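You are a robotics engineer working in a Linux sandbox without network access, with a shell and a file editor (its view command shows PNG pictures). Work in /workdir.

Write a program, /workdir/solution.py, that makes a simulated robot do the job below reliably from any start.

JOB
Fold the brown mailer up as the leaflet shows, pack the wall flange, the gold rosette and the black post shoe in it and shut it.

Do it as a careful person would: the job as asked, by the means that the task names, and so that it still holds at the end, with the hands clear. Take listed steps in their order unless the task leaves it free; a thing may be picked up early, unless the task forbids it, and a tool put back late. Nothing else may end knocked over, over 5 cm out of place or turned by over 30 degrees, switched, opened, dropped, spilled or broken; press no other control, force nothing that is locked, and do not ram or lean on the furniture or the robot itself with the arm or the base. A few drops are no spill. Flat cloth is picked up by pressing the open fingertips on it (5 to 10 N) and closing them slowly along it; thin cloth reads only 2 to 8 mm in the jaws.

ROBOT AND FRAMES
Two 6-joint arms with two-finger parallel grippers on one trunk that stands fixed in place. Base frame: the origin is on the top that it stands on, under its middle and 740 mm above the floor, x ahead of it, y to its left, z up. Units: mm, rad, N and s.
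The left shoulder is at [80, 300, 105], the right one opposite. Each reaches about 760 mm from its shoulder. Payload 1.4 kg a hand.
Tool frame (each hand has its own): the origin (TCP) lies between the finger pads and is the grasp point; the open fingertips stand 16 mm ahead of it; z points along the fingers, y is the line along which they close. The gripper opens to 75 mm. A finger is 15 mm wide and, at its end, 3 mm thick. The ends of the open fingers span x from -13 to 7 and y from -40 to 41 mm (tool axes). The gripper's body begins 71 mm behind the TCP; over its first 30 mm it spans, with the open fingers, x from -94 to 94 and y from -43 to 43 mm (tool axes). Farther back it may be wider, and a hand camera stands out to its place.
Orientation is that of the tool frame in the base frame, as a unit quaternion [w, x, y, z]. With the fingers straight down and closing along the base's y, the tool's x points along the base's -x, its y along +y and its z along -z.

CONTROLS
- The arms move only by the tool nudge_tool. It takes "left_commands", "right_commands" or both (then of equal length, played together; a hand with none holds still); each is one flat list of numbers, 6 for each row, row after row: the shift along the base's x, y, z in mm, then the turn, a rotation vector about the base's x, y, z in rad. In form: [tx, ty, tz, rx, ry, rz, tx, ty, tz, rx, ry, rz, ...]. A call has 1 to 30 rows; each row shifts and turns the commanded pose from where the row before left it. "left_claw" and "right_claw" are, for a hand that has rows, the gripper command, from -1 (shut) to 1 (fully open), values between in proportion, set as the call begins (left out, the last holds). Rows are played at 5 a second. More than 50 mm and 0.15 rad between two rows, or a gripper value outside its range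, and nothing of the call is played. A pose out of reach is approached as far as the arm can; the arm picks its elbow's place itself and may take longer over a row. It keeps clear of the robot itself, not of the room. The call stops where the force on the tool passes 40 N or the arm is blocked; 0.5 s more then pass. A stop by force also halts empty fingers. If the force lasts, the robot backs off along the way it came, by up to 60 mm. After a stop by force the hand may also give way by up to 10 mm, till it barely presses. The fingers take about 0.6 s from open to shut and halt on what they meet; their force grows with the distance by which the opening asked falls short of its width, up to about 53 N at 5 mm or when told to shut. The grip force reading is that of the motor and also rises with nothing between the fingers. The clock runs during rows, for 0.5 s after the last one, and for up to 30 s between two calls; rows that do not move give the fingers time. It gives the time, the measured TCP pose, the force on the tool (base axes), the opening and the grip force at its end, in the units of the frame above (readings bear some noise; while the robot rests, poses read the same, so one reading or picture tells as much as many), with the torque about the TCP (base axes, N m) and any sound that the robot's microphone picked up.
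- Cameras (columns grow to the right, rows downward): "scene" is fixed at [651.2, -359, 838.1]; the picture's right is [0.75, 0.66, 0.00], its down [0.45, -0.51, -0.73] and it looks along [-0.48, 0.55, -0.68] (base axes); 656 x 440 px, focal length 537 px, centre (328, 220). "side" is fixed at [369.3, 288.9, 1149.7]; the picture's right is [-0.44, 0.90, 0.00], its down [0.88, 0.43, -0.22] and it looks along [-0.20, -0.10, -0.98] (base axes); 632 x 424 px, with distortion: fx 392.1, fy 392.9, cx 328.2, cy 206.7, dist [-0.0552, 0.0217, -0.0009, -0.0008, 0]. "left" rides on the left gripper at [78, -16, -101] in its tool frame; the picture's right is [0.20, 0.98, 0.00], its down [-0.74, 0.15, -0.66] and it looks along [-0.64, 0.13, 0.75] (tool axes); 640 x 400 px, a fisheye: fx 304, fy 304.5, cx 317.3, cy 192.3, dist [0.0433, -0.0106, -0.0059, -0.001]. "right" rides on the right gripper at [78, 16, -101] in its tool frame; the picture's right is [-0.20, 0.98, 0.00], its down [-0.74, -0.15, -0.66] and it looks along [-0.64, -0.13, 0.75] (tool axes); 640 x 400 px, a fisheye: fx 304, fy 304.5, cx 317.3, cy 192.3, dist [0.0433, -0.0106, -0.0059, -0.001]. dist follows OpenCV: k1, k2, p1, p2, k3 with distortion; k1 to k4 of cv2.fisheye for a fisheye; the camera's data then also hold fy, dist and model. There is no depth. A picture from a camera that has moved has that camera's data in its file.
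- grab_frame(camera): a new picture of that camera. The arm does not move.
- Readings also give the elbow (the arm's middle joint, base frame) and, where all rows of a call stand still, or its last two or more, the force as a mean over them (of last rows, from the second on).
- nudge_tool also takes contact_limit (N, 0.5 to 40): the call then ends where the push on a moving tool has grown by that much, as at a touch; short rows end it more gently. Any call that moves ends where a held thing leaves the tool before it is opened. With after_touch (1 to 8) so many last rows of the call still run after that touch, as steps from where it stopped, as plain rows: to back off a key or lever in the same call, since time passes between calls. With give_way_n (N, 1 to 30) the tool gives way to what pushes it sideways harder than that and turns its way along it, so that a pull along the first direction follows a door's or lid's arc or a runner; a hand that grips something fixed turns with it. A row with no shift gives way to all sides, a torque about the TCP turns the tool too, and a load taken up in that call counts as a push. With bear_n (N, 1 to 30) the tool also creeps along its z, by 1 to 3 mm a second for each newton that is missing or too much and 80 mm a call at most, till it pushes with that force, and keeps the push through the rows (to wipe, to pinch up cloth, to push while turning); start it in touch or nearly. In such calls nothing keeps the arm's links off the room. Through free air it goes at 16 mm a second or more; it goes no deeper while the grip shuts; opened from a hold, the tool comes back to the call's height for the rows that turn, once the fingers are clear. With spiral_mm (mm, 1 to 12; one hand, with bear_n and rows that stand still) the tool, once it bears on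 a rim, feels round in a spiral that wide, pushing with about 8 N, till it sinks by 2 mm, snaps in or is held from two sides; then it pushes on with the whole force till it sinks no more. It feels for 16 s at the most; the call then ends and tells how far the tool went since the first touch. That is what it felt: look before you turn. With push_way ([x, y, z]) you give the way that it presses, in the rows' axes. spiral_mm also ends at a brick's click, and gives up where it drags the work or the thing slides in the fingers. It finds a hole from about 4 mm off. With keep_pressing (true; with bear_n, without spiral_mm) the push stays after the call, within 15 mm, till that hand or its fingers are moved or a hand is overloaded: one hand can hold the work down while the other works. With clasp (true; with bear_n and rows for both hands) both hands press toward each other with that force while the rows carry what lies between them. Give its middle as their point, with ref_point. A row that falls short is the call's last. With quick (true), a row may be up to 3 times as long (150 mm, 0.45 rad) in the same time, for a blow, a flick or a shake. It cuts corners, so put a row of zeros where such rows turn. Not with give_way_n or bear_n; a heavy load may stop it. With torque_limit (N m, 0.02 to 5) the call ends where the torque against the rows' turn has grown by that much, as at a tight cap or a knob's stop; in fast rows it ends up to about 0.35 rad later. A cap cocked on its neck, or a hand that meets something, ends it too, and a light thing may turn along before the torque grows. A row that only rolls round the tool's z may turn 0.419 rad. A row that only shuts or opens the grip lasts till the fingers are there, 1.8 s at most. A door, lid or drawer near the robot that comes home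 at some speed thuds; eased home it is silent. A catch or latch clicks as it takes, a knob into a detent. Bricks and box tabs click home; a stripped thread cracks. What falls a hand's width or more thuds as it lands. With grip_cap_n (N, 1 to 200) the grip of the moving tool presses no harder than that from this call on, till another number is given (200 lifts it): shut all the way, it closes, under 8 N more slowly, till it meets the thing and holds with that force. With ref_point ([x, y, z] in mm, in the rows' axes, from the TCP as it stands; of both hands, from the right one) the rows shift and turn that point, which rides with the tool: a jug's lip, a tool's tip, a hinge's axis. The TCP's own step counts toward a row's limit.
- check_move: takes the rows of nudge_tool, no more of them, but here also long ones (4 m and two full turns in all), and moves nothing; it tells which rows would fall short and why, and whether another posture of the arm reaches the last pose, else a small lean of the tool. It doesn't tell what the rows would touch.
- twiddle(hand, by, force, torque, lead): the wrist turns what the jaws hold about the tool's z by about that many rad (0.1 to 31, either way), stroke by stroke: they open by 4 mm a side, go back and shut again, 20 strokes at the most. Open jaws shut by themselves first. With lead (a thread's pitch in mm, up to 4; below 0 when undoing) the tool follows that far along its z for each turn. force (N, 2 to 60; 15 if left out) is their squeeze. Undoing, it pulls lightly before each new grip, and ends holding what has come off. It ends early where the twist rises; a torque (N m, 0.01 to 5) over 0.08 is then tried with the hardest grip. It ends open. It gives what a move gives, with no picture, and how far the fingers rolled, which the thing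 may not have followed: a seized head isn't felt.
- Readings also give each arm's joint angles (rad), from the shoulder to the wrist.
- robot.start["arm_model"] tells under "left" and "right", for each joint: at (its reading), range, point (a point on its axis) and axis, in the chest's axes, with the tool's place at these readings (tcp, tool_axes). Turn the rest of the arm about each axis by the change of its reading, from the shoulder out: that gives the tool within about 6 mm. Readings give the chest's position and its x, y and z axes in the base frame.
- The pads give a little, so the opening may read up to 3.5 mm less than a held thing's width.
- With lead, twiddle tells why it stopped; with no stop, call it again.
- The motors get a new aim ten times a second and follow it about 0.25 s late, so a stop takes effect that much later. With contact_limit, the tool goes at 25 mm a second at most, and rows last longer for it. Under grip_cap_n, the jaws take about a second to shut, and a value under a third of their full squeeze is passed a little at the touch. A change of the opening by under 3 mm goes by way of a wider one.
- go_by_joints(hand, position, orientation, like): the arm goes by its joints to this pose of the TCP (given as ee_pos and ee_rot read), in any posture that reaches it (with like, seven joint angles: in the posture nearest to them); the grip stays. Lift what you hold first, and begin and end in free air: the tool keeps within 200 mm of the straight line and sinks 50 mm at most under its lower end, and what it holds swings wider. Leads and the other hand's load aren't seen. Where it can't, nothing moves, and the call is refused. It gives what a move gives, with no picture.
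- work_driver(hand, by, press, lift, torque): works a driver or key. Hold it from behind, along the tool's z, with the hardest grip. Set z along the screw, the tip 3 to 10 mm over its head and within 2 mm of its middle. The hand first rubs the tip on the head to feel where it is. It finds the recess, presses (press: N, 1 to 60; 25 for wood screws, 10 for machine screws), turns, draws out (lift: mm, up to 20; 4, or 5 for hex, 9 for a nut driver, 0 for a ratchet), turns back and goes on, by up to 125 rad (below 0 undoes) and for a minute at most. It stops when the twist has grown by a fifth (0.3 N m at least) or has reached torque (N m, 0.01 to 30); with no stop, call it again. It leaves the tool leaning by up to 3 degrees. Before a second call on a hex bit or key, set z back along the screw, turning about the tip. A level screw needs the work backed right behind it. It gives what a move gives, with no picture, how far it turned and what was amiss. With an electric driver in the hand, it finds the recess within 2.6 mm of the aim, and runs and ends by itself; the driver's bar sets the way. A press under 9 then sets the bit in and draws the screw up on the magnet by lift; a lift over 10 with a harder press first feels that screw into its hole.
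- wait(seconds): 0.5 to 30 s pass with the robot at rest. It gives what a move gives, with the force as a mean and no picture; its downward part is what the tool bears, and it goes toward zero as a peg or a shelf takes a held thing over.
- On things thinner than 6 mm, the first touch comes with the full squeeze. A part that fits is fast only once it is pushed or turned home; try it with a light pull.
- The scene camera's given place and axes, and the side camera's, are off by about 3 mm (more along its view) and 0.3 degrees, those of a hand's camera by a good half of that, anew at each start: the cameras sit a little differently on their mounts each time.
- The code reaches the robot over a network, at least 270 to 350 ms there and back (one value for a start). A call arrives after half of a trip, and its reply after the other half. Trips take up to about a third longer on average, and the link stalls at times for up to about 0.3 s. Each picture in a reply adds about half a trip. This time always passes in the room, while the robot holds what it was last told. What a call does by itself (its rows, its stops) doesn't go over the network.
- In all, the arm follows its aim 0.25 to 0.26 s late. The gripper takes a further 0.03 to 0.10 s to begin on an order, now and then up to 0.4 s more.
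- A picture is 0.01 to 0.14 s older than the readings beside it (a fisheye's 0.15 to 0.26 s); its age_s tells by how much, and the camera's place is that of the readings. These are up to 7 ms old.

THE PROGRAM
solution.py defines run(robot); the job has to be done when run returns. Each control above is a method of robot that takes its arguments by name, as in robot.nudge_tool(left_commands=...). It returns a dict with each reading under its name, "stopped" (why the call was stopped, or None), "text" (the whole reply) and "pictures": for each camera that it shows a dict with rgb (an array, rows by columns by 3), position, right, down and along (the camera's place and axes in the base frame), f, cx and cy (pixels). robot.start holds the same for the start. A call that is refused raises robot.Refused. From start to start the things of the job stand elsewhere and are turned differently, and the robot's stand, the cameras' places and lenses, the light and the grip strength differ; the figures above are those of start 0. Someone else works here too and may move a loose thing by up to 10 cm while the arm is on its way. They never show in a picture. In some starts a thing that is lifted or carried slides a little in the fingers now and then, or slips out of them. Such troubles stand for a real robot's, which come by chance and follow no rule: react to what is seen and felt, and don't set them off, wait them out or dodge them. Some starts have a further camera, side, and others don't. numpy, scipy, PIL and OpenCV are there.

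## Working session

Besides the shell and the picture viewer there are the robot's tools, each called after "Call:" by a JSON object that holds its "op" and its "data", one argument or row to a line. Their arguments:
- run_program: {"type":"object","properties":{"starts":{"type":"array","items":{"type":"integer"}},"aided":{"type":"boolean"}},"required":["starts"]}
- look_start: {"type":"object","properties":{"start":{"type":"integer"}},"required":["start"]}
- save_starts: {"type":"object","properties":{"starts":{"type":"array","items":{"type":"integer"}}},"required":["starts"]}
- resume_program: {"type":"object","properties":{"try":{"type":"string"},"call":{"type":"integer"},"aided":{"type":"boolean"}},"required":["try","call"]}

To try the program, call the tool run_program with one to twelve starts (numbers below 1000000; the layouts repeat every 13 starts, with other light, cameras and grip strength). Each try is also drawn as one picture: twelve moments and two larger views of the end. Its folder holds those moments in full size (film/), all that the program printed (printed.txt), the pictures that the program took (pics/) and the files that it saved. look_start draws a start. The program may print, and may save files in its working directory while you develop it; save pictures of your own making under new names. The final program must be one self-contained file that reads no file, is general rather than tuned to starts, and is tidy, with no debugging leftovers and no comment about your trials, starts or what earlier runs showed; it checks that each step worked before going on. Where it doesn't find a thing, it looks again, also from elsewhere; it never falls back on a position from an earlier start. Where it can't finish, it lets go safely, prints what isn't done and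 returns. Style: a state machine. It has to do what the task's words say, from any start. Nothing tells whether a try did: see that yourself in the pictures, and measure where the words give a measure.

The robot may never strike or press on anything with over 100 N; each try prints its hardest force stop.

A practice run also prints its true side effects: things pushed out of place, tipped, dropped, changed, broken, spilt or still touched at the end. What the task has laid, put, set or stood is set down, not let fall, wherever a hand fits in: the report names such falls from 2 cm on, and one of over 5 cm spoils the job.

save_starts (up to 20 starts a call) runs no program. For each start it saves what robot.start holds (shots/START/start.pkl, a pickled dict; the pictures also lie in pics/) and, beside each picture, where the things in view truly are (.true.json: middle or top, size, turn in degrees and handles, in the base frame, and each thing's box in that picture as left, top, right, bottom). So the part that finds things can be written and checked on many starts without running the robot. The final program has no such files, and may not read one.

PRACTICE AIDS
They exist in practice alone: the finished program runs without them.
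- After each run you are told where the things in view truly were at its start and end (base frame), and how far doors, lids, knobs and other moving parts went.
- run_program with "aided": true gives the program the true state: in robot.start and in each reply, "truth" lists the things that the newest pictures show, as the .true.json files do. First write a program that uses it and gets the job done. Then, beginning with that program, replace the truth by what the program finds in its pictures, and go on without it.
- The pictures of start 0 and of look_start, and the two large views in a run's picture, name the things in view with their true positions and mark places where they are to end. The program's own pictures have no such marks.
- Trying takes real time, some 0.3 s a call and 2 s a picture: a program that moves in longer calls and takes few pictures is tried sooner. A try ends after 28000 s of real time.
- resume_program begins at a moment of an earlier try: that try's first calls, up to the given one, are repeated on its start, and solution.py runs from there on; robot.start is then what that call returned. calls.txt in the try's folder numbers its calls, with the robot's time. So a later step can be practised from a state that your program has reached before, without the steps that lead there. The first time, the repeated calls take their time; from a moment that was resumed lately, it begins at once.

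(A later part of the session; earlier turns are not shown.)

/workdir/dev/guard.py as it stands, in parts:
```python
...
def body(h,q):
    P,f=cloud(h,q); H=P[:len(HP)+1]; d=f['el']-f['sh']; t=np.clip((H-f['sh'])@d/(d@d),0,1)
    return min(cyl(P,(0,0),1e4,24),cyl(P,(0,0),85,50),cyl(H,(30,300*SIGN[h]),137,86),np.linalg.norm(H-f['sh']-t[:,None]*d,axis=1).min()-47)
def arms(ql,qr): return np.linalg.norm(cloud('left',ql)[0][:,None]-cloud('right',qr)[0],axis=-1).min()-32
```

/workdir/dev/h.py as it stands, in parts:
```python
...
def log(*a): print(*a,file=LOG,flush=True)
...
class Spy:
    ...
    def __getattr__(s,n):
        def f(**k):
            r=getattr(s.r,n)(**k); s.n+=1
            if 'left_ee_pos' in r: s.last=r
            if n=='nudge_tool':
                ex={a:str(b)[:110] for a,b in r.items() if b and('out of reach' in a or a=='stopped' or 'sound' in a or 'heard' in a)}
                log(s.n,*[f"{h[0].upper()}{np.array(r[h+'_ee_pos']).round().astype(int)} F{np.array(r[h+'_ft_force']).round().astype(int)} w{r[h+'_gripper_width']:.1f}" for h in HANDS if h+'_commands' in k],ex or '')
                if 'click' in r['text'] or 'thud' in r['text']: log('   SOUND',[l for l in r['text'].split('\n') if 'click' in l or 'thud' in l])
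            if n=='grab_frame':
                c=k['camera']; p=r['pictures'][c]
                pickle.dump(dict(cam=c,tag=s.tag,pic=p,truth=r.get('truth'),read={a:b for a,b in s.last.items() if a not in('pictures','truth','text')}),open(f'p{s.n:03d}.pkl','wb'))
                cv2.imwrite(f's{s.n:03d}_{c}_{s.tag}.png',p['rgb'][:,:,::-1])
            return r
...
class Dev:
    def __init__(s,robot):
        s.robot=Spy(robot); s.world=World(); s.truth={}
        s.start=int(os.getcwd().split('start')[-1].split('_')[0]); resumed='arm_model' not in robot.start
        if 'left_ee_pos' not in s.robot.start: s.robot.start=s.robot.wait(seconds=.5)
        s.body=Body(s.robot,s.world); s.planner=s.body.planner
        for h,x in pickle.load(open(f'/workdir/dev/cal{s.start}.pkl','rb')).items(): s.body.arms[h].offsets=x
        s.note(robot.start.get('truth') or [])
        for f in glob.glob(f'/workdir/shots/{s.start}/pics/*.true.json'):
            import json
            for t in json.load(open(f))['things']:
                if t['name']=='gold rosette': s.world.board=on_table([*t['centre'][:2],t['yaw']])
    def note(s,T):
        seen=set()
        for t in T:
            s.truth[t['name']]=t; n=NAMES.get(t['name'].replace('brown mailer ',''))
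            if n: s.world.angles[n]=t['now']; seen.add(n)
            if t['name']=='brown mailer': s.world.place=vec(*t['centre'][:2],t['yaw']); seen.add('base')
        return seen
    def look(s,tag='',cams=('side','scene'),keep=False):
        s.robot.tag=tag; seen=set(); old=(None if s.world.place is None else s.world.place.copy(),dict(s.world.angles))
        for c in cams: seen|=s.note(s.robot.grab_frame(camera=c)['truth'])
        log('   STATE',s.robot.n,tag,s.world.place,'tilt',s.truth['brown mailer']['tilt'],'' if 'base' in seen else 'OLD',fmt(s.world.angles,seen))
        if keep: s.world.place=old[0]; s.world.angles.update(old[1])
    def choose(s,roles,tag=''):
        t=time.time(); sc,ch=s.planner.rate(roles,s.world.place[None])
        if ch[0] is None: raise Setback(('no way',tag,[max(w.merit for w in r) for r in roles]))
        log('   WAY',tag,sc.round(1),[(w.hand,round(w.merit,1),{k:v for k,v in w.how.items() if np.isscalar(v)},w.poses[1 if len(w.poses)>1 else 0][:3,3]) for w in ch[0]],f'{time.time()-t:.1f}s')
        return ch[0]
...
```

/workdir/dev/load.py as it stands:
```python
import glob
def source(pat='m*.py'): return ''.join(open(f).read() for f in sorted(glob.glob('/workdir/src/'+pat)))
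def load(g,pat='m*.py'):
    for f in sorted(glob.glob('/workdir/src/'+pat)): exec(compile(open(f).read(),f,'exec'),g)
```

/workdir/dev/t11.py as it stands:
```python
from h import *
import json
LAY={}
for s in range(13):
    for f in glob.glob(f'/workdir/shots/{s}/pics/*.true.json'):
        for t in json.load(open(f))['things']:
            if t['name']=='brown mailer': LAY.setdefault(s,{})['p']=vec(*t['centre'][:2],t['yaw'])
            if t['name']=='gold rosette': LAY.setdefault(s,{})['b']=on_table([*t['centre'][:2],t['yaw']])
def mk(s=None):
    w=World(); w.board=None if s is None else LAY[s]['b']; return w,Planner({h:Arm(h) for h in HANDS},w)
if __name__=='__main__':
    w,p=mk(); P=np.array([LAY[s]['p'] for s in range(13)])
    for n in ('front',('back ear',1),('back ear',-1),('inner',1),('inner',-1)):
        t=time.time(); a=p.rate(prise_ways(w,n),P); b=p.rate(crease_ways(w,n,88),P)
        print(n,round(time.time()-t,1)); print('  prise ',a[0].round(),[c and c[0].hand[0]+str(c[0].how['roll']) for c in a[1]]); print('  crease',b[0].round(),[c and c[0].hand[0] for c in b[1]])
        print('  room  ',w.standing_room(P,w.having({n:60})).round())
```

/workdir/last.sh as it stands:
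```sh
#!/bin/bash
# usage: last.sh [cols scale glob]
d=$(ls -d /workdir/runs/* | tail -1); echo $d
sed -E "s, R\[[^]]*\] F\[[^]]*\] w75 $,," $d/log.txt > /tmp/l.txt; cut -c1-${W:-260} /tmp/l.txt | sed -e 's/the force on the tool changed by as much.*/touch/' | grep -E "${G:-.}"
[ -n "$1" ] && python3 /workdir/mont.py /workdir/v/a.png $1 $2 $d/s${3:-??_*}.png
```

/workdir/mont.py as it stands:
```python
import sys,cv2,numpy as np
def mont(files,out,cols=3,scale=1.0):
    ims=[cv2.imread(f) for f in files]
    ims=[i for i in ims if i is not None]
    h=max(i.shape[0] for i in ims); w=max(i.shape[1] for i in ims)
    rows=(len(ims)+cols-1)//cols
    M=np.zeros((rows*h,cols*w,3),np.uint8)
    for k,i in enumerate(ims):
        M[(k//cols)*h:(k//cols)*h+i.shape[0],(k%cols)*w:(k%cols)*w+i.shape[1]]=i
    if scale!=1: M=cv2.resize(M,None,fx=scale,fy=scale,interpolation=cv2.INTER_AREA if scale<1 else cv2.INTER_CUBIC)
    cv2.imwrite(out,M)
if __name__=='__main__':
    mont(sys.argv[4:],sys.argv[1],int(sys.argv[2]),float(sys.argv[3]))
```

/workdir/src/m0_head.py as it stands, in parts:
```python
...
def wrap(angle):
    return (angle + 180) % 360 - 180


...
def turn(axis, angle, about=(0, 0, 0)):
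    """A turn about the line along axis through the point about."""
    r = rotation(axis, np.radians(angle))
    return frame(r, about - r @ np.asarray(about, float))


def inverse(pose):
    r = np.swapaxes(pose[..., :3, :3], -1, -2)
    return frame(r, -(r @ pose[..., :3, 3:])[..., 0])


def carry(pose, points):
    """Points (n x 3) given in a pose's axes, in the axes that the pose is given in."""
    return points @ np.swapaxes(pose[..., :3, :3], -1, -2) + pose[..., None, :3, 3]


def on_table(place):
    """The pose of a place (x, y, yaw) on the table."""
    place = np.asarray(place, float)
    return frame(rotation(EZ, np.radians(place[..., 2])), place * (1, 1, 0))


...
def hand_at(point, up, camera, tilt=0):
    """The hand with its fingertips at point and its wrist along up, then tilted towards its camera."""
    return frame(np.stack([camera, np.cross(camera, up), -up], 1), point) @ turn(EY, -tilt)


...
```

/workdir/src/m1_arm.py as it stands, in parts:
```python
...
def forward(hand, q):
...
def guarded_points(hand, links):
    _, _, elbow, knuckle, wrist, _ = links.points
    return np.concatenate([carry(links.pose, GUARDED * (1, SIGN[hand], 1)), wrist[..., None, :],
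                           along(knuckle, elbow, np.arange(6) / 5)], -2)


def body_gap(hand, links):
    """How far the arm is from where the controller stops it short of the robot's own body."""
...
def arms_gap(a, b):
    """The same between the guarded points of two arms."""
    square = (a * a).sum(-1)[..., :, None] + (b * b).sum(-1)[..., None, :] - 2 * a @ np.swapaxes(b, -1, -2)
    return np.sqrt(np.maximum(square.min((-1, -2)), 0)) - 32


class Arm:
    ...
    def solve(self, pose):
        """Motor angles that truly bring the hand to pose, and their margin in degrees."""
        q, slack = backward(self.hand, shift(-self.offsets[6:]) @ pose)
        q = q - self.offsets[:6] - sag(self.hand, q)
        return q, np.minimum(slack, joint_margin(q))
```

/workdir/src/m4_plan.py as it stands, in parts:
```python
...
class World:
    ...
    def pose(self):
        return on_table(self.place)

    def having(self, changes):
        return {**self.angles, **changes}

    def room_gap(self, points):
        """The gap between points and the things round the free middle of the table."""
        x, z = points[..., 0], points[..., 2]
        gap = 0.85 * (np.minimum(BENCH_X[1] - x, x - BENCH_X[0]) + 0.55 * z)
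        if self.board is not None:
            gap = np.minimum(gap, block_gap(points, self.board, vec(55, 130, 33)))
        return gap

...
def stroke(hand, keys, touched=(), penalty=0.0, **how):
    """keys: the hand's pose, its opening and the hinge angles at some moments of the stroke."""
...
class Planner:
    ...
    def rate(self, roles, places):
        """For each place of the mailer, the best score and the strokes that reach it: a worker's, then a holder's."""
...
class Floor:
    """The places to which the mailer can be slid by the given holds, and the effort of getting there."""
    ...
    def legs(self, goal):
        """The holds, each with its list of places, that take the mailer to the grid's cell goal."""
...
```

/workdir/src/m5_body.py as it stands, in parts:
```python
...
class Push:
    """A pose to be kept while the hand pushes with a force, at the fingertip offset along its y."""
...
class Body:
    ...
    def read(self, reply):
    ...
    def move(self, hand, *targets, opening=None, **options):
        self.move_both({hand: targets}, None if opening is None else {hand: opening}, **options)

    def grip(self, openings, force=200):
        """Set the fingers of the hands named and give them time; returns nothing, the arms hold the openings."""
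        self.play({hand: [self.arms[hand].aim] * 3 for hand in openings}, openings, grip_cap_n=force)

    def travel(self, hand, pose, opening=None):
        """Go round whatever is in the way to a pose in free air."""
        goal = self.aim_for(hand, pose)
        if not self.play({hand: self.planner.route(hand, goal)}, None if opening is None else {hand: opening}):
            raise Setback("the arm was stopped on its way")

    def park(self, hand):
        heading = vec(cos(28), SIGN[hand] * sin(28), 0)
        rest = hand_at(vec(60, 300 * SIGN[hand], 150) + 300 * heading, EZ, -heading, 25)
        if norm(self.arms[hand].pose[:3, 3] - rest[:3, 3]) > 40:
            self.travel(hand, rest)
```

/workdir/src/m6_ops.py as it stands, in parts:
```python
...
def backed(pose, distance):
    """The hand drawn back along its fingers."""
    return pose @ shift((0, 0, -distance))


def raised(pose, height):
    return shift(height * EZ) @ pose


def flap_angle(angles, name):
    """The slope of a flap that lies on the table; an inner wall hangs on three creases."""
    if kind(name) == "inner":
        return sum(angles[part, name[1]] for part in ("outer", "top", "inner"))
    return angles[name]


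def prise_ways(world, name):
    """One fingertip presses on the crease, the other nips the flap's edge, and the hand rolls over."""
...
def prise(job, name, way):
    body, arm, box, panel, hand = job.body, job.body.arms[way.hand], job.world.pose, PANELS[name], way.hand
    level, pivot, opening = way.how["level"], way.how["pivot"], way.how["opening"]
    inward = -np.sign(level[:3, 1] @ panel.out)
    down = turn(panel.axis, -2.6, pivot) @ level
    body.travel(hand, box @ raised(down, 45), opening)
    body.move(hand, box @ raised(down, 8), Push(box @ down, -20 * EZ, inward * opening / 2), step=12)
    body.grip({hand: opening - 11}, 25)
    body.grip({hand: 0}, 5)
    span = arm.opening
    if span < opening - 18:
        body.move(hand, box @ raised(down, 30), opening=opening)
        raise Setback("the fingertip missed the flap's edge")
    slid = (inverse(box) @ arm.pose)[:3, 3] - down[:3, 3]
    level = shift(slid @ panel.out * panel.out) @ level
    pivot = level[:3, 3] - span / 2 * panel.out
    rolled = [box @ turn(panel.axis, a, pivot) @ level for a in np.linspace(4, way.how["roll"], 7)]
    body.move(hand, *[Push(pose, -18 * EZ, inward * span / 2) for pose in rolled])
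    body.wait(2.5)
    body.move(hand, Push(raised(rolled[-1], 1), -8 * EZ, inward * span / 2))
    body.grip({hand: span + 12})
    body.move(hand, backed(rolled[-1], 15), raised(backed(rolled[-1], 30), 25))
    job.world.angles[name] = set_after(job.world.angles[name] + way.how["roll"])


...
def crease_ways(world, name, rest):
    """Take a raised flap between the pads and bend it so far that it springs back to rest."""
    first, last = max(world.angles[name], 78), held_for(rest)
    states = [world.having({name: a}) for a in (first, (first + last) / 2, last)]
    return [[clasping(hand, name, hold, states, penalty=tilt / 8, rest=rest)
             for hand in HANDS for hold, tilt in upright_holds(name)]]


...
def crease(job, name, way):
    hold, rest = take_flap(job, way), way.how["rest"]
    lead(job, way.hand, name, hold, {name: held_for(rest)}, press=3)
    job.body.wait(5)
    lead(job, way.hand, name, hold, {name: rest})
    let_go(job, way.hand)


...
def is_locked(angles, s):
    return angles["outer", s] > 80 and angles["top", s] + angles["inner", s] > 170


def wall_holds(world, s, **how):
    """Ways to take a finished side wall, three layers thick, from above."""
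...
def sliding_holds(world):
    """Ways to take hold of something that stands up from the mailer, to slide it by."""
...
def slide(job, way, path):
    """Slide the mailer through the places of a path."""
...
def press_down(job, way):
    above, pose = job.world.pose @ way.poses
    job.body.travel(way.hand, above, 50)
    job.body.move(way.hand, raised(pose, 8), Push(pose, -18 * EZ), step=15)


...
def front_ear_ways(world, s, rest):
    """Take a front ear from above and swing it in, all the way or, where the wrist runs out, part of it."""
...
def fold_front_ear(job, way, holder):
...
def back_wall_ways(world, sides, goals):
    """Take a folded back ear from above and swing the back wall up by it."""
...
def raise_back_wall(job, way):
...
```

```bash
cd /workdir; cat >> src/m6_ops.py <<'E'


# ---------------------------------------------------------------------------------- side walls

def side_hand(s, x, z, lean, tilt, opening, finger):
    """The hand across a side wall with its inner (1) or outer (-1) fingertip at x, z; it leans out and tilts to the front."""
    up, across = vec(s * sin(lean), 0, cos(lean)), vec(s * cos(lean), 0, -sin(lean))
    return hand_at(vec(s * x, 4 - 0.25 * z, z) + finger * opening / 2 * across, up, -EY, tilt)


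def roll_in_ways(world, s):
    """Scoop the flap up with shut fingers, then open them across it and fold the inner wall down between them."""
    upright = world.having({"back": 90})
    ways = []
    for hand, low, high, early, tilt in itertools.product(HANDS, (45, 30), (45, 35, 25), (0, 15, 30), (20, 30, 40)):
        half = (early + tilt) / 2
        # (x, z, lean, tilt, opening, finger) of the hand; (outer wall, inner wall's slope) that go with it
        course = [((268, 50, low, early, 0, 1), (0, 20)), ((250, 6, low, early, 0, 1), (0, 20)),
                  ((226, 8, low, early, 0, 1), (5, 28)), ((217, 42, low, early, 0, 1), (15, 42)),
                  ((190, 78, (low + high) / 2, half, 0, 1), (32, 60)), ((150, 98, high, tilt, 0, 1), (50, 80)),
                  ((110, 104, high, tilt, 68, 1), (68, 112)), ((78, 92, high, tilt, 68, 1), (75, 152)),
                  ((103, 42, high * 0.8, tilt, 58, -1), (88, 178)), ((103, 24, 10, tilt, 46, -1), (88, 225)),
                  ((103, 24, 0, tilt, 20, -1), (88, 260))]
        keys = [(side_hand(s, *at), at[4], {**upright, ("outer", s): outer, ("top", s): (slope - outer) / 2, ("inner", s): (slope - outer) / 2})
                for at, (outer, slope) in course]
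        keys.append((backed(keys[-1][0], 70), 30, keys[-1][2]))
        touched = [(part, s) for part in ("outer", "top", "inner", "front ear", "back ear")]
        ways.append(stroke(hand, keys, touched, (90 - low - high) / 6, s=s, low=low, high=high, early=early, tilt=tilt,
                           openings=[key[1] for key in keys]))
    if is_locked(world.angles, -s):
        return [ways, wall_holds(world, -s)]
    return [ways, back_wall_ways(world, (-s,), (90,))]
E
cat > dev/t12.py <<'E'
from t11 import *
w,p=mk(12); w.place=vec(134,-86,-96); w.angles['front']=87; w.angles['back']=40
for s in (1,-1): w.angles['front ear',s]=90; w.angles['back ear',s]=90; w.angles['inner',s]=w.angles['top',s]=10
t=time.time(); H=sliding_holds(w); F=Floor(p,H); print(len(H),time.time()-t,(F.effort<1e5).sum(),F.effort.size)
P=F.grid[F.effort<1e5]; P[:,2]=wrap(P[:,2])
def show(roles,n=6):
    t=time.time(); sc,ch=p.rate(roles,P); print([round(max(x.merit for x in r)) for r in roles],round(time.time()-t,1),(sc>15).sum(),(sc>5).sum())
    for i in np.argsort(-sc)[:n]:
        if ch[i]: print('  ',P[i],sc[i].round(1),[(x.hand,round(x.merit),{k:v for k,v in x.how.items() if np.isscalar(v)}) for x in ch[i]])
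if __name__=='__main__':
    r=roll_in_ways(w,1); print([(x.how['high'],x.how['tilt'],round(x.merit)) for x in r[0][:27]])
    show(r); show(r[:1]); show(r[1:],3)
    w.angles.update({'back':90,('outer',-1):90,('top',-1):90,('inner',-1):90}); show(roll_in_ways(w,1))
E
cd dev; python3 t12.py
```

```text
48 2.047605037689209 4502 5400
[(45, 20, -6), (45, 30, 20), (45, 40, 11), (45, 20, -6), (45, 30, 20), (45, 40, 11), (45, 20, -6), (45, 30, 20), (45, 40, 11), (35, 20, -7), (35, 30, 18), (35, 40, 10), (35, 20, -7), (35, 30, 18), (35, 40, 10), (35, 20, -7), (35, 30, 18), (35, 40, 10), (25, 20, -9), (25, 30, 16), (25, 40, 8), (25, 20, -9), (25, 30, 16), (25, 40, 8), (25, 20, -9), (25, 30, 16), (25, 40, 8)]
[20, 19] 5.7 0 23
   [152. -53. -36.] 6.9 [('right', 17, {'s': 1, 'low': 30, 'high': 45, 'early': 30, 'tilt': 30}), ('left', 7, {'opening': 24.0, 'approach': 45.0, 'last': 90, 'lean': 20})]
   [206. -53. -48.] 6.8 [('right', 17, {'s': 1, 'low': 30, 'high': 45, 'early': 30, 'tilt': 30}), ('left', 7, {'opening': 24.0, 'approach': 45.0, 'last': 90, 'lean': 20})]
   [188. -53. -48.] 6.8 [('right', 17, {'s': 1, 'low': 30, 'high': 45, 'early': 30, 'tilt': 30}), ('left', 7, {'opening': 24.0, 'approach': 45.0, 'last': 90, 'lean': 20})]
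   [188.  46. -48.] 6.7 [('right', 17, {'s': 1, 'low': 30, 'high': 45, 'early': 30, 'tilt': 30}), ('left', 7, {'opening': 24.0, 'approach': 45.0, 'last': 90, 'lean': 20})]
   [170.  46. -48.] 6.6 [('right', 20, {'s': 1, 'low': 45, 'high': 45, 'early': 30, 'tilt': 30}), ('left', 7, {'opening': 24.0, 'approach': 45.0, 'last': 90, 'lean': 20})]
   [206. -86. -48.] 6.6 [('right', 17, {'s': 1, 'low': 30, 'high': 45, 'early': 30, 'tilt': 30}), ('left', 7, {'opening': 24.0, 'approach': 45.0, 'last': 90, 'lean': 20})]
[20] 5.6 309 443
   [116. 277. -48.] 22.8 [('right', 20, {'s': 1, 'low': 45, 'high': 45, 'early': 30, 'tilt': 30})]
   [260. 178. -84.] 22.8 [('right', 20, {'s': 1, 'low': 45, 'high': 45, 'early': 15, 'tilt': 30})]
   [224. 244. -72.] 22.8 [('right', 20, {'s': 1, 'low': 45, 'high': 45, 'early': 30, 'tilt': 30})]
   [260. 145. -84.] 22.8 [('right', 20, {'s': 1, 'low': 45, 'high': 45, 'early': 15, 'tilt': 30})]
   [224. 211. -72.] 22.8 [('right', 20, {'s': 1, 'low': 45, 'high': 45, 'early': 30, 'tilt': 30})]
   [170. 277. -60.] 22.8 [('right', 20, {'s': 1, 'low': 45, 'high': 45, 'early': 30, 'tilt': 30})]
[19] 0.1 1123 1639
   [ 188. -284. -144.] 21.7 [('right', 19, {'opening': 24.0, 'approach': 45.0, 'last': 90, 'lean': 50})]
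   [ 188. -317. -156.] 21.7 [('right', 19, {'opening': 24.0, 'approach': 45.0, 'last': 90, 'lean': 50})]
   [ 188.  310. -144.] 21.7 [('left', 19, {'opening': 24.0, 'approach': 45.0, 'last': 90, 'lean': 50})]
[20, 23] 6.0 0 129
   [ 260. -119.  -72.] 10.6 [('right', 16, {'s': 1, 'low': 45, 'high': 25, 'early': 30, 'tilt': 30}), ('left', 19, {'opening': 36.0, 'thickness': 10.0})]
   [260. -86. -72.] 9.9 [('right', 18, {'s': 1, 'low': 45, 'high': 35, 'early': 30, 'tilt': 30}), ('left', 19, {'opening': 36.0, 'thickness': 10.0})]
   [242. -86. -72.] 9.8 [('right', 16, {'s': 1, 'low': 45, 'high': 25, 'early': 15, 'tilt': 30}), ('left', 19, {'opening': 36.0, 'thickness': 10.0})]
   [260. -53. -72.] 9.2 [('right', 20, {'s': 1, 'low': 45, 'high': 45, 'early': 30, 'tilt': 30}), ('left', 19, {'opening': 36.0, 'thickness': 10.0})]
   [260. -86. -84.] 9.2 [('right', 16, {'s': 1, 'low': 45, 'high': 25, 'early': 15, 'tilt': 30}), ('left', 19, {'opening': 36.0, 'thickness': 10.0})]
   [242. -53. -72.] 8.7 [('right', 18, {'s': 1, 'low': 45, 'high': 35, 'early': 30, 'tilt': 30}), ('left', 19, {'opening': 36.0, 'thickness': 10.0})]
```

```bash
cd /workdir/dev; cat > t13.py <<'E'
from t12 import *
def detail(way,place):
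    poses=on_table(place)@way.poses; q,sl=p.arms[way.hand].solve(poses); L=forward(way.hand,q); g=guarded_points(way.hand,L)
    print('   ',way.hand,round(way.merit),{k:v for k,v in way.how.items() if np.isscalar(v)},'\n      ik',(3*sl).round().astype(int),'body',body_gap(way.hand,L).round().astype(int),'room',int(w.room_gap(g).min()+10)); return g
if __name__=='__main__':
  r=roll_in_ways(w,1)
  for place in ([220,0,-90],[220,-50,-70],[200,-50,-50],[260,0,-80],[240,50,-60]):
    place=vec(*place); print(place); a=p.rate(r[:1],place[None]); b=p.rate([[x for x in r[1] if x.hand=='left']],place[None])
    wa=a[1][0][0] if a[1][0] else [x for x in r[0] if x.hand=='right' and x.how['tilt']==30][0]
    ga=detail(wa,place)
    if b[1][0]: gb=detail(b[1][0][0],place); print('      apart',arms_gap(ga,gb[-1:]).round())
E
python3 t13.py
```

```text
48 1.9657297134399414 4502 5400
[220.   0. -90.]
    right 20 {'s': 1, 'low': 45, 'high': 45, 'early': 0, 'tilt': 30} 
      ik [ 49  95 101  85  73  44  29  22  44 103 123  83] body [  9   3  -7 -11   1  38  43  60  83  48  45  52] room 49
    left 19 {'opening': 24.0, 'approach': 45.0, 'last': 90, 'lean': 50} 
      ik [ 40  70 127  98] body [155 162 102  50] room 97
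      apart [228. 223. 199. 182. 146. 102.  91.  67.  43.  -0.  -2.  20.]
[220. -50. -70.]
    right 16 {'s': 1, 'low': 45, 'high': 25, 'early': 15, 'tilt': 30} 
      ik [ 36  75  87  67  89 116 106  90  79  77  86 115] body [91 94 79 63 29 21 19 20 44 54 54 39] room 48
    left 19 {'opening': 24.0, 'approach': 45.0, 'last': 90, 'lean': 50} 
      ik [42 72 86 32] body [137 137  69  10] room 126
      apart [228. 223. 199. 183. 142.  96.  90.  65.  27.   2.  -1.  20.]
[200. -50. -50.]
    right 17 {'s': 1, 'low': 30, 'high': 45, 'early': 30, 'tilt': 30} 
      ik [ 85 125 136 114  82  72  94 108 111  91  90 120] body [133 135 116 101  80  56  45  33  39  43  43  25] room 24
    left 7 {'opening': 24.0, 'approach': 45.0, 'last': 90, 'lean': 20} 
      ik [42 77 80 55] body [121 108  39   6] room 183
      apart [222. 216. 192. 174. 144. 110.  94.  64.  40.  20.   7.  40.]
[260.   0. -80.]
    right 20 {'s': 1, 'low': 45, 'high': 45, 'early': 0, 'tilt': 30} 
      ik [ 38  74  86  69 111  78  60  49  70 116 129 119] body [ 71  80  73  60  38  42  41  65  99 103 102 107] room 32
    left 19 {'opening': 24.0, 'approach': 45.0, 'last': 90, 'lean': 50} 
      ik [ 38  68 121 119] body [168 178 116  57] room 75
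      apart [228. 223. 199. 182. 146. 103.  92.  68.  44.   0.  -2.  20.]
[240.  50. -60.]
    right 17 {'s': 1, 'low': 30, 'high': 45, 'early': 30, 'tilt': 30} 
      ik [149 148 139 144 140 127 124 111 124 145 152 143] body [109 117 111  99  91  92  90 100 124 118 117 119] room 32
    left 19 {'opening': 24.0, 'approach': 45.0, 'last': 90, 'lean': 50} 
      ik [45 76 86 15] body [107 104  79  29] room 129
      apart [222. 216. 192. 176. 142. 103.  92.  68.  46.   2.  -2.  22.]
```

```bash
cd /workdir; cat >> dev/h.py <<'E'
def arrange(j,make,tag,good=12,bonus=None):
    roles=make(); sc,ch=j.planner.rate(roles,j.world.place[None])
    if sc[0]<good:
        t=time.time(); F=Floor(j.planner,sliding_holds(j.world)); cells=np.argwhere((F.effort<1e5)&(F.room>5)); P=F.grid[tuple(cells.T)]
        s2=j.planner.rate(roles,P)[0]; v=np.minimum(s2,22)-0.08*F.effort[tuple(cells.T)]+(0 if bonus is None else bonus(P)); v[s2<=0]=-99; i=v.argmax()
        log('   MOVE',tag,'here',sc.round(1),'to',P[i],s2[i].round(1),f'{time.time()-t:.0f}s')
        for way,path in F.legs(tuple(cells[i])):
            log('   leg',way.hand,way.how.get('name'),len(path),path[0],path[-1]); slide(j,way,path); j.body.park(way.hand); j.look('moved')
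        roles=make()
    ch=j.choose(roles,tag)
    for h in HANDS:
        if h not in [w.hand for w in ch]: j.body.park(h)
    return ch
E
cat > solution.py <<'E'
import sys; sys.path.insert(0,'/workdir/dev')
from h import *
@guarded
def run(j):
    j.look('a'); w=j.world
    def fold(n,rest):
        way=arrange(j,lambda:prise_ways(w,n),'prise')[0]; prise(j,n,way); j.look('prised',(way.hand,'side'))
        if rest: way=arrange(j,lambda:crease_ways(w,n,rest),'crease')[0]; crease(j,n,way); j.look('creased',(way.hand,'side'))
    fold(('inner',-1),0)
    fold(('back ear',1),90)
    fold(('inner',1),0)
    fold('front',87)
    for s in (1,-1):
        for k in range(2):
            if w.angles['front ear',s]<80:
                fold_front_ear(j,*arrange(j,lambda:front_ear_ways(w,s,90),'fe')); j.look('fe')
    way=arrange(j,lambda:[back_wall_ways(w,(1,-1),(55,70,85))],'bw')[0]; raise_back_wall(j,way); j.look('bw')
E
```

```text
(no output)
```

Call:
{"op": "resume_program", "data": {
  "try": "028_start12",
  "call": 25,
  "aided": true
}}

```text
start 12: the program ran to its end; ended at 101 s after 21 calls; force stops 0; side effects: none; picture: runs/029_start12/film.png
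truly, at the start (base frame, mm): brown mailer middle [132.0, -75.0, 2.0], turned -97.0 degrees; wall flange middle [171.0, -455.0, 24.0], turned -122.0 degrees; brown mailer inside top [136.0, -76.0, 3.0], turned -97.0 degrees; gold rosette middle [243.0, -500.0, 24.0], turned -122.0 degrees; black post shoe middle [315.0, -545.0, 23.0], turned -122.0 degrees; order board middle [243.0, -500.0, 8.0], turned -122.0 degrees; brown mailer left lid wing middle [326.0, 16.0, 2.0], turned to 0.0 degrees (shut 90.0, open 0.0); brown mailer left inner wall middle [157.0, 134.0, 2.0], turned to 0.0 degrees (shut 90.0, open 0.0); brown mailer left back ear middle [236.0, 33.0, 2.0], turned to 0.0 degrees (shut 90.0, open 0.0); brown mailer left wall top middle [152.0, 96.0, 2.0], turned to 0.0 degrees (shut 90.0, open 0.0); brown mailer left outer wall middle [148.0, 58.0, 2.0], turned to -0.0 degrees (shut 90.0, open 0.0); brown mailer right inner wall middle [108.0, -285.0, 2.0], turned to 0.0 degrees (shut 90.0, open 0.0); brown mailer right wall top middle [112.0, -247.0, 2.0], turned to 0.0 degrees (shut 90.0, open 0.0); brown mailer lid middle [314.0, -97.0, 2.0], turned to -0.0 degrees (shut 90.0, open 0.0); brown mailer tuck flap middle [400.0, -107.0, 2.0], turned to -0.0 degrees (shut 90.0, open 0.0); leaflet middle [540.0, -106.0, 133.0], turned -89.0 degrees
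truly, at the end (base frame, mm): brown mailer middle [132.0, -82.0, 2.0], turned -97.0 degrees; wall flange middle [171.0, -455.0, 24.0], turned -122.0 degrees; brown mailer inside top [136.0, -83.0, 3.0], turned -97.0 degrees; gold rosette middle [243.0, -500.0, 24.0], turned -122.0 degrees; black post shoe middle [315.0, -545.0, 23.0], turned -122.0 degrees; brown mailer right back ear middle [208.0, -212.0, 2.0], turned to 0.0 degrees (shut 90.0, open 0.0); brown mailer right outer wall middle [117.0, -215.0, 2.0], turned to 0.1 degrees (shut 90.0, open 0.0); brown mailer right wall top middle [112.0, -254.0, 2.0], turned to 0.0 degrees (shut 90.0, open 0.0); brown mailer right lid wing middle [300.0, -216.0, 2.0], turned to 0.0 degrees (shut 90.0, open 0.0); brown mailer right inner wall middle [108.0, -292.0, 2.0], turned to 0.0 degrees (shut 90.0, open 0.0); brown mailer back wall middle [224.0, -93.0, 2.0], turned to 0.0 degrees (shut 90.0, open 0.0); brown mailer lid middle [314.0, -103.0, 2.0], turned to -0.0 degrees (shut 90.0, open 0.0); brown mailer right front ear middle [28.0, -191.0, 2.0], turned to 0.0 degrees (shut 90.0, open 0.0); brown mailer front wall middle [41.0, -71.0, 2.0], turned to 0.0 degrees (shut 90.0, open 0.0); brown mailer left back ear middle [234.0, 2.0, 27.0], turned to 88.0 degrees (shut 90.0, open 0.0); brown mailer tuck flap middle [400.0, -114.0, 2.0], turned to -0.0 degrees (shut 90.0, open 0.0)
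truly, parts that move: brown mailer left lid wing turns from 90 (shut) to 0 (open) degrees: 0 at the start, 0 to 0.2 on the way, 0.1 at the end; brown mailer left inner wall turns from 90 (shut) to 0 (open) degrees: 0 at the start, 0 to 42.2 on the way, 19.5 at the end; brown mailer left back ear turns from 90 (shut) to 0 (open) degrees: 0 at the start, 0 to 150.5 on the way, 88 at the end; brown mailer left wall top turns from 90 (shut) to 0 (open) degrees: 0 at the start, -0.8 to 1.6 on the way, -0.6 at the end; brown mailer left outer wall turns from 90 (shut) to 0 (open) degrees: -0 at the start, -0.1 to 0.2 on the way, 0 at the end; brown mailer right inner wall turns from 90 (shut) to 0 (open) degrees: 0 at the start, 0 to 0 on the way, 0 at the end; brown mailer right wall top turns from 90 (shut) to 0 (open) degrees: 0 at the start, 0 to 0 on the way, 0 at the end; brown mailer lid turns from 90 (shut) to 0 (open) degrees: -0 at the start, -0.1 to 0.2 on the way, -0 at the end
```

```bash
cd /workdir; sed -i 's/np.float64(\([^)]*\))/\1/g' $(ls -d runs/* | tail -1)/log.txt; G='^   |STOP|stopped|reach' ./last.sh 4 0.5 '*side*'
```

```text
/workdir/runs/029_start12
   STATE 2 a [134. -86. -96.] tilt 0  LBe=88
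   WAY prise [17.6] [('right', 15.5, {'opening': 75.0, 'roll': 42}, array([-213.,    0.,    3.]))] 0.0s
   STATE 14 prised [133. -84. -97.] tilt 0  LBe=88 Li=20
   WAY prise [20.1] [('right', 17.7, {'opening': 63.0, 'roll': 42}, array([121.,  86.,   3.]))] 0.0s
STOP Setback("the fingertip missed the flap's edge") [('h.py', 64), ('solution.py', 10), ('solution.py', 7), ('m6_ops.py', 57)]
   STATE 21 stop [132. -82. -97.] tilt 0  LBe=88 Li=20?
```

```bash
cd /workdir; ./last.sh; python3 mont.py v/a.png 2 1 runs/029_start12/s013*.png runs/029_start12/s02*side*.png
```

```text
/workdir/runs/029_start12
   STATE 2 a [134. -86. -96.] tilt 0  LBe=88
   WAY prise [17.6] [('right', 15.5, {'opening': 75.0, 'roll': 42}, array([-213.,    0.,    3.]))] 0.0s
3 L[316 437 168] F[3 2 2] w75.0 
4 R[154 122  70] F[-1 -3 -1] w75.1 
5 R[157 123  21] F[ 1 -3 19] w74.4 
6 R[156 123  21] F[ 0  0 18] w65.7 
7 R[156 124  21] F[ 0 -1 18] w65.8 
8 R[154  99  34] F[ 0  1 18] w65.7 
10 R[153 103  39] F[3 0 8] w65.9 
11 R[154 105  41] F[1 1 7] w74.6 
12 R[150  87  86] F[ 0  0 -1] w75.2 
   STATE 14 prised [133. -84. -97.] tilt 0  LBe=88 Li=20
   WAY prise [20.1] [('right', 17.7, {'opening': 63.0, 'roll': 42}, array([121.,  86.,   3.]))] 0.0s
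15 R[ 197 -211   64] F[1 2 0] w63.0 
16 R[ 184 -224   17] F[ 2  1 19] w63.0 
17 R[ 184 -220   16] F[ 1  1 17] w52.0 
18 R[ 184 -225   17] F[ 1  1 19] w31.5 
19 R[ 195 -215   47] F[-1 -2 -2] w62.4 
STOP Setback("the fingertip missed the flap's edge") [('h.py', 64), ('solution.py', 10), ('solution.py', 7), ('m6_ops.py', 57)]
   STATE 21 stop [132. -82. -97.] tilt 0  LBe=88 Li=20?
```

View /workdir/v/a.png

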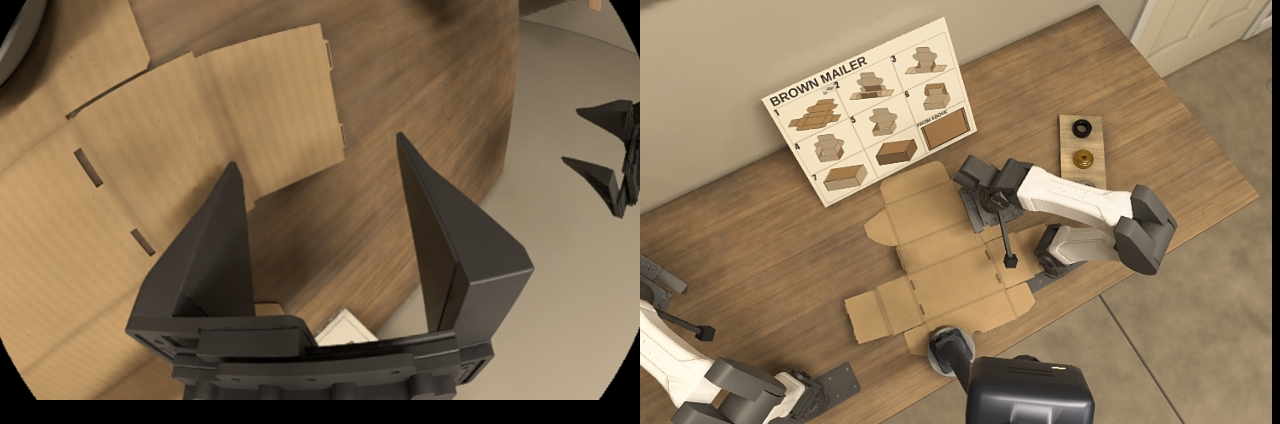

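```bash
cd /workdir; python3 - <<'E'
s=open('dev/h.py').read()
s=s.replace("""                log(s.n,*[f"{h[0].upper()}{np.array(r[h+'_ee_pos']).round().astype(int)} F{np.array(r[h+'_ft_force']).round().astype(int)} w{r[h+'_gripper_width']:.1f}" for h in HANDS if h+'_commands' in k],ex or '')""",
"""                s.job.body.read(r); log(s.n,*[s.job.tips(h) for h in HANDS if h+'_commands' in k],ex or '')""")
s=s.replace("s.robot=Spy(robot); s.world","s.robot=Spy(robot); s.robot.job=s; s.world")
s=s.replace("    def note(s,T):","""    def tips(s,h):
        a=s.body.arms[h]; B=np.eye(4) if s.world.place is None else s.world.pose; P=inverse(B)@a.pose; t=carry(P,np.array([[0,a.opening/2,0],[0,-a.opening/2,0]]))
        f=lambda v,d=0:','.join(f'{x:.{d}f}' for x in v)
        return f"{h[0].upper()} ({f(t[0,:2])},{t[0,2]:.1f})({f(t[1,:2])},{t[1,2]:.1f}) up({f(-P[:3,2],2)}) F({f(B[:3,:3].T@a.force)}) w{a.opening:.1f}"
    def note(s,T):""")
s=s.replace("{k:v for k,v in w.how.items() if np.isscalar(v)}","{k:round(float(v),1) for k,v in w.how.items() if np.isscalar(v) and not isinstance(v,str)}").replace("round(w.merit,1)","round(float(w.merit),1)")
open('dev/h.py','w').write(s)
E
cat > solution.py <<'E'
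import sys; sys.path.insert(0,'/workdir/dev')
from h import *
@guarded
def run(j):
    j.look('a'); w=j.world; n=('back ear',1); body=j.body
    way=arrange(j,lambda:prise_ways(w,n),'prise')[0]
    arm, box, panel, hand = body.arms[way.hand], w.pose, PANELS[n], way.hand
    level, pivot, opening = way.how["level"], way.how["pivot"], way.how["opening"]
    inward = -np.sign(level[:3, 1] @ panel.out); log(inward)
    down = turn(panel.axis, -2.6, pivot) @ level
    for off in (1,0,0.5):
        body.travel(hand, box @ raised(down, 30), opening)
        body.move(hand, box @ raised(down, 8),step=12)
        body.move(hand,Push(box @ down, -20 * EZ, off*inward * opening / 2), step=12); j.look('p',(hand,))
        body.move(hand,Push(box @ down, -20 * EZ, inward * opening / 2), step=12)
        body.grip({hand: opening - 11}, 25);j.look('g',(hand,))
        body.grip({hand: 0}, 5); j.look('h',(hand,))
        body.move(hand, box @ raised(down, 30), opening=opening); j.look('u',('side',)); box=w.pose
E
```

```text
(no output)
```

Call:
{"op": "resume_program", "data": {
  "try": "029_start12",
  "call": 39,
  "aided": true
}}

```text
start 12: the program ran to its end; ended at 139 s after 35 calls; force stops 0; side effects: none; picture: runs/030_start12/film.png
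truly, at the start (base frame, mm): brown mailer middle [132.0, -75.0, 2.0], turned -97.0 degrees; wall flange middle [171.0, -455.0, 24.0], turned -122.0 degrees; brown mailer inside top [136.0, -76.0, 3.0], turned -97.0 degrees; gold rosette middle [243.0, -500.0, 24.0], turned -122.0 degrees; black post shoe middle [315.0, -545.0, 23.0], turned -122.0 degrees; order board middle [243.0, -500.0, 8.0], turned -122.0 degrees; brown mailer left lid wing middle [326.0, 16.0, 2.0], turned to 0.0 degrees (shut 90.0, open 0.0); brown mailer left inner wall middle [157.0, 134.0, 2.0], turned to 0.0 degrees (shut 90.0, open 0.0); brown mailer left back ear middle [236.0, 33.0, 2.0], turned to 0.0 degrees (shut 90.0, open 0.0); brown mailer left wall top middle [152.0, 96.0, 2.0], turned to 0.0 degrees (shut 90.0, open 0.0); brown mailer left outer wall middle [148.0, 58.0, 2.0], turned to -0.0 degrees (shut 90.0, open 0.0); brown mailer right inner wall middle [108.0, -285.0, 2.0], turned to 0.0 degrees (shut 90.0, open 0.0); brown mailer right wall top middle [112.0, -247.0, 2.0], turned to 0.0 degrees (shut 90.0, open 0.0); brown mailer lid middle [314.0, -97.0, 2.0], turned to -0.0 degrees (shut 90.0, open 0.0); brown mailer tuck flap middle [400.0, -107.0, 2.0], turned to -0.0 degrees (shut 90.0, open 0.0); leaflet middle [540.0, -106.0, 133.0], turned -89.0 degrees
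truly, at the end (base frame, mm): brown mailer middle [132.0, -83.0, 2.0], turned -97.0 degrees; wall flange middle [171.0, -455.0, 24.0], turned -122.0 degrees; brown mailer inside top [136.0, -84.0, 3.0], turned -97.0 degrees; gold rosette middle [243.0, -500.0, 24.0], turned -122.0 degrees; black post shoe middle [315.0, -545.0, 23.0], turned -122.0 degrees; brown mailer right back ear middle [207.0, -214.0, 2.0], turned to 0.0 degrees (shut 90.0, open 0.0); brown mailer right outer wall middle [115.0, -216.0, 2.0], turned to 0.0 degrees (shut 90.0, open 0.0); brown mailer right lid wing middle [298.0, -219.0, 2.0], turned to 0.1 degrees (shut 90.0, open 0.0); brown mailer right wall top middle [110.0, -255.0, 2.0], turned to -0.0 degrees (shut 90.0, open 0.0); brown mailer back wall middle [223.0, -95.0, 2.0], turned to 0.0 degrees (shut 90.0, open 0.0); brown mailer right inner wall middle [105.0, -293.0, 2.0], turned to -0.0 degrees (shut 90.0, open 0.0); brown mailer lid middle [313.0, -106.0, 2.0], turned to -0.0 degrees (shut 90.0, open 0.0); brown mailer right front ear middle [27.0, -191.0, 2.0], turned to 0.0 degrees (shut 90.0, open 0.0); brown mailer left back ear middle [234.0, 0.0, 27.0], turned to 87.9 degrees (shut 90.0, open 0.0); brown mailer front wall middle [41.0, -72.0, 2.0], turned to 0.0 degrees (shut 90.0, open 0.0); brown mailer tuck flap middle [399.0, -117.0, 2.0], turned to 0.0 degrees (shut 90.0, open 0.0)
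truly, parts that move: brown mailer left lid wing turns from 90 (shut) to 0 (open) degrees: 0 at the start, 0 to 0.2 on the way, 0.1 at the end; brown mailer left inner wall turns from 90 (shut) to 0 (open) degrees: 0 at the start, 0 to 42.2 on the way, 19.5 at the end; brown mailer left back ear turns from 90 (shut) to 0 (open) degrees: 0 at the start, 0 to 88.3 on the way, 87.9 at the end; brown mailer left wall top turns from 90 (shut) to 0 (open) degrees: 0 at the start, -0.8 to 1.6 on the way, -0.6 at the end; brown mailer left outer wall turns from 90 (shut) to 0 (open) degrees: -0 at the start, -0.1 to -0 on the way, 0 at the end; brown mailer right inner wall turns from 90 (shut) to 0 (open) degrees: 0 at the start, 0 to 0 on the way, -0 at the end; brown mailer right wall top turns from 90 (shut) to 0 (open) degrees: 0 at the start, 0 to 0 on the way, -0 at the end; brown mailer lid turns from 90 (shut) to 0 (open) degrees: -0 at the start, -0 to 0.2 on the way, -0 at the end
```

```bash
cd /workdir; ./last.sh 3 0.6 '*right*'; head -3 runs/029_start12/calls.txt | cut -c1-200; tail -3 runs/029_start12/calls.txt | cut -c1-200
```

```text
/workdir/runs/030_start12
   STATE 2 a [133. -84. -97.] tilt 0  LBe=88 Li=20
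   WAY prise [20.1] [('right', 17.7, {'opening': 63.0, 'roll': 42.0}, array([121.,  86.,   3.]))] 0.0s
1.0
3 R (87,86,34.4)(150,87,31.0) up(0.05,-0.26,0.96) F(-1,-1,1) w63.2 
4 R (88,86,14.4)(151,86,11.0) up(0.05,-0.26,0.96) F(-1,0,0) w63.2 
5 R (101,75,0.2)(163,75,0.1) up(0.00,-0.22,0.98) F(0,-1,18) w62.7 
   STATE 6 p [133. -84. -97.] tilt 0  LBe=88 Li=20?
7 R (100,75,0.3)(163,75,0.0) up(0.00,-0.22,0.98) F(0,0,18) w63.1 
8 R (101,75,0.4)(154,75,-0.9) up(0.03,-0.22,0.98) F(-1,-0,17) w52.3 
   STATE 9 g [133. -85. -97.] tilt 0  LBe=88 Li=20?
10 R (120,75,1.0)(148,75,1.2) up(-0.01,-0.22,0.98) F(-2,1,19) w27.6 
   STATE 11 h [133. -86. -97.] tilt 0  LBe=88 Li=20?
12 R (88,87,33.3)(151,87,30.7) up(0.04,-0.27,0.96) F(0,-2,-0) w63.4 
   STATE 13 u [133. -82. -97.] tilt 0  LBe=88 Li=20?
14 R (90,87,34.1)(153,88,31.4) up(0.04,-0.27,0.96) F(1,-1,-1) w63.4 
15 R (88,88,15.2)(152,88,12.0) up(0.05,-0.27,0.96) F(-1,-1,1) w63.4 
16 R (96,77,0.6)(160,77,-0.5) up(0.02,-0.22,0.98) F(1,1,19) w63.4 
   STATE 17 p [133. -82. -97.] tilt 0  LBe=88 Li=20?
18 R (98,77,0.2)(162,76,-0.5) up(0.01,-0.22,0.98) F(-1,1,17) w63.7 
19 R (100,77,0.5)(153,77,-0.9) up(0.03,-0.22,0.98) F(-1,1,17) w52.6 
   STATE 20 g [133. -84. -97.] tilt 0  LBe=88 Li=20?
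21 R (98,77,0.5)(151,77,-0.9) up(0.03,-0.22,0.98) F(-2,-0,17) w52.2 
   STATE 22 h [133. -84. -97.] tilt 0  LBe=88 Li=20?
23 R (87,88,34.8)(150,88,31.7) up(0.05,-0.26,0.96) F(1,-1,-2) w63.5 
   STATE 24 u [132. -83. -97.] tilt 0  LBe=88 Li=20?
25 R (89,89,35.7)(152,89,32.4) up(0.05,-0.26,0.96) F(-0,0,-1) w63.5 
26 R (89,89,15.1)(152,89,11.9) up(0.05,-0.26,0.96) F(-1,0,2) w63.5 
27 R (99,78,0.9)(163,78,0.2) up(0.01,-0.22,0.97) F(-0,1,18) w63.5 
   STATE 28 p [132. -83. -97.] tilt 0  LBe=88 Li=20?
29 R (99,76,0.4)(163,76,-0.2) up(0.01,-0.22,0.97) F(0,2,20) w63.5 
30 R (101,77,0.4)(153,77,-1.0) up(0.03,-0.22,0.98) F(1,-1,18) w51.9 
   STATE 31 g [132. -84. -97.] tilt 0  LBe=88 Li=20?
32 R (102,77,0.2)(151,77,-1.1) up(0.03,-0.22,0.98) F(-0,0,17) w48.9 
   STATE 33 h [132. -85. -97.] tilt 0  LBe=88 Li=20?
34 R (87,88,34.5)(150,88,31.4) up(0.05,-0.26,0.96) F(0,-0,-2) w63.0 
   STATE 35 u [132. -83. -97.] tilt 0  LBe=88 Li=20?
1 0.2 s grab_frame
2 0.8 s grab_frame
3 7.0 s nudge_tool
44 99.4 s nudge_tool
45 99.7 s grab_frame
46 100.3 s grab_frame
```

```bash
cd /workdir; python3 - <<'E'
s=open('src/m6_ops.py').read()
s=s.replace('''    body.move(hand, box @ raised(down, 8), Push(box @ down, -20 * EZ, inward * opening / 2), step=12)
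''','''    depth = body.touch_down(hand, box @ down)
    down, level = raised(down, depth), raised(level, depth)
    body.move(hand, Push(box @ down, -20 * EZ, inward * opening / 2), step=12)
''')
s=s.replace('''    job.body.move(way.hand, raised(pose, 8), Push(pose, -18 * EZ), step=15)
''','''    job.body.move(way.hand, Push(raised(pose, job.body.touch_down(way.hand, pose)), -18 * EZ), step=15)
''')
open('src/m6_ops.py','w').write(s)
s=open('src/m5_body.py').read()
s=s.replace('''    def travel(''','''    def touch_down(self, hand, pose):
        """Lower the fingertips lightly onto what is expected at pose; returns how much higher they came to rest."""
        self.move(hand, raised(pose, 8), raised(pose, -7), step=12)
        return self.arms[hand].pose[2, 3] - pose[2, 3] - 0.5

    def travel(''')
open('src/m5_body.py','w').write(s)
E
cat > solution.py <<'E'
import sys; sys.path.insert(0,'/workdir/dev')
from h import *
@guarded
def run(j):
    j.look('a'); w=j.world
    def fold(n,rest):
        for k in range(3):
            if flap_angle(w.angles,n)>12: break
            way=arrange(j,lambda:prise_ways(w,n),'prise')[0]
            try: prise(j,n,way)
            except Setback as e: log('   SETBACK',e)
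            j.look('prised',(way.hand,'side'))
        if rest: way=arrange(j,lambda:crease_ways(w,n,rest),'crease')[0]; crease(j,n,way); j.look('creased',(way.hand,'side'))
    fold(('back ear',1),90)
    fold(('inner',1),0)
    fold('front',87)
    for s in (1,-1):
        for k in range(2):
            if w.angles['front ear',s]<80:
                fold_front_ear(j,*arrange(j,lambda:front_ear_ways(w,s,90),'fe')); j.look('fe')
    way=arrange(j,lambda:[back_wall_ways(w,(1,-1),(55,70,85))],'bw')[0]; raise_back_wall(j,way); j.look('bw')
E
```

```text
(no output)
```

Call:
{"op": "resume_program", "data": {
  "try": "029_start12",
  "call": 39,
  "aided": true
}}

```text
start 12: the program ran to its end; ended at 117 s after 17 calls; force stops 0; side effects: none; picture: runs/031_start12/film.png
truly, at the start (base frame, mm): brown mailer middle [132.0, -75.0, 2.0], turned -97.0 degrees; wall flange middle [171.0, -455.0, 24.0], turned -122.0 degrees; brown mailer inside top [136.0, -76.0, 3.0], turned -97.0 degrees; gold rosette middle [243.0, -500.0, 24.0], turned -122.0 degrees; black post shoe middle [315.0, -545.0, 23.0], turned -122.0 degrees; order board middle [243.0, -500.0, 8.0], turned -122.0 degrees; brown mailer left lid wing middle [326.0, 16.0, 2.0], turned to 0.0 degrees (shut 90.0, open 0.0); brown mailer left inner wall middle [157.0, 134.0, 2.0], turned to 0.0 degrees (shut 90.0, open 0.0); brown mailer left back ear middle [236.0, 33.0, 2.0], turned to 0.0 degrees (shut 90.0, open 0.0); brown mailer left wall top middle [152.0, 96.0, 2.0], turned to 0.0 degrees (shut 90.0, open 0.0); brown mailer left outer wall middle [148.0, 58.0, 2.0], turned to -0.0 degrees (shut 90.0, open 0.0); brown mailer right inner wall middle [108.0, -285.0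, 2.0], turned to 0.0 degrees (shut 90.0, open 0.0); brown mailer right wall top middle [112.0, -247.0, 2.0], turned to 0.0 degrees (shut 90.0, open 0.0); brown mailer lid middle [314.0, -97.0, 2.0], turned to -0.0 degrees (shut 90.0, open 0.0); brown mailer tuck flap middle [400.0, -107.0, 2.0], turned to -0.0 degrees (shut 90.0, open 0.0); leaflet middle [540.0, -106.0, 133.0], turned -89.0 degrees
truly, at the end (base frame, mm): brown mailer middle [134.0, -86.0, 2.0], turned -97.0 degrees; wall flange middle [171.0, -455.0, 24.0], turned -122.0 degrees; brown mailer inside top [138.0, -86.0, 3.0], turned -97.0 degrees; gold rosette middle [243.0, -500.0, 24.0], turned -122.0 degrees; black post shoe middle [315.0, -545.0, 23.0], turned -122.0 degrees; brown mailer right back ear middle [210.0, -215.0, 7.0], turned to 12.6 degrees (shut 90.0, open 0.0); brown mailer back wall middle [225.0, -97.0, 2.0], turned to -0.0 degrees (shut 90.0, open 0.0); brown mailer left back ear middle [235.0, -1.0, 27.0], turned to 87.9 degrees (shut 90.0, open 0.0); brown mailer right outer wall middle [118.0, -219.0, 2.0], turned to 0.0 degrees (shut 90.0, open 0.0); brown mailer left lid wing middle [328.0, 6.0, 2.0], turned to 0.1 degrees (shut 90.0, open 0.0); brown mailer right lid wing middle [301.0, -220.0, 2.0], turned to 0.2 degrees (shut 90.0, open 0.0); brown mailer right wall top middle [114.0, -258.0, 2.0], turned to -0.0 degrees (shut 90.0, open 0.0); brown mailer lid middle [315.0, -107.0, 2.0], turned to 0.0 degrees (shut 90.0, open 0.0); brown mailer right inner wall middle [109.0, -296.0, 2.0], turned to -0.0 degrees (shut 90.0, open 0.0); brown mailer left inner wall middle [158.0, 122.0, 13.0], turned to 19.5 degrees (shut 90.0, open 0.0); brown mailer left wall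 top middle [154.0, 86.0, 2.0], turned to -0.6 degrees (shut 90.0, open 0.0)
truly, parts that move: brown mailer left lid wing turns from 90 (shut) to 0 (open) degrees: 0 at the start, 0 to 0.1 on the way, 0.1 at the end; brown mailer left inner wall turns from 90 (shut) to 0 (open) degrees: 0 at the start, 0 to 19.5 on the way, 19.5 at the end; brown mailer left back ear turns from 90 (shut) to 0 (open) degrees: 0 at the start, 0 to 88.1 on the way, 87.9 at the end; brown mailer left wall top turns from 90 (shut) to 0 (open) degrees: 0 at the start, -0.6 to 0 on the way, -0.6 at the end; brown mailer left outer wall turns from 90 (shut) to 0 (open) degrees: -0 at the start, -0 to -0 on the way, 0 at the end; brown mailer right inner wall turns from 90 (shut) to 0 (open) degrees: 0 at the start, 0 to 0 on the way, -0 at the end; brown mailer right wall top turns from 90 (shut) to 0 (open) degrees: 0 at the start, 0 to 0 on the way, -0 at the end; brown mailer lid turns from 90 (shut) to 0 (open) degrees: -0 at the start, -0 to 0.2 on the way, 0 at the end
```

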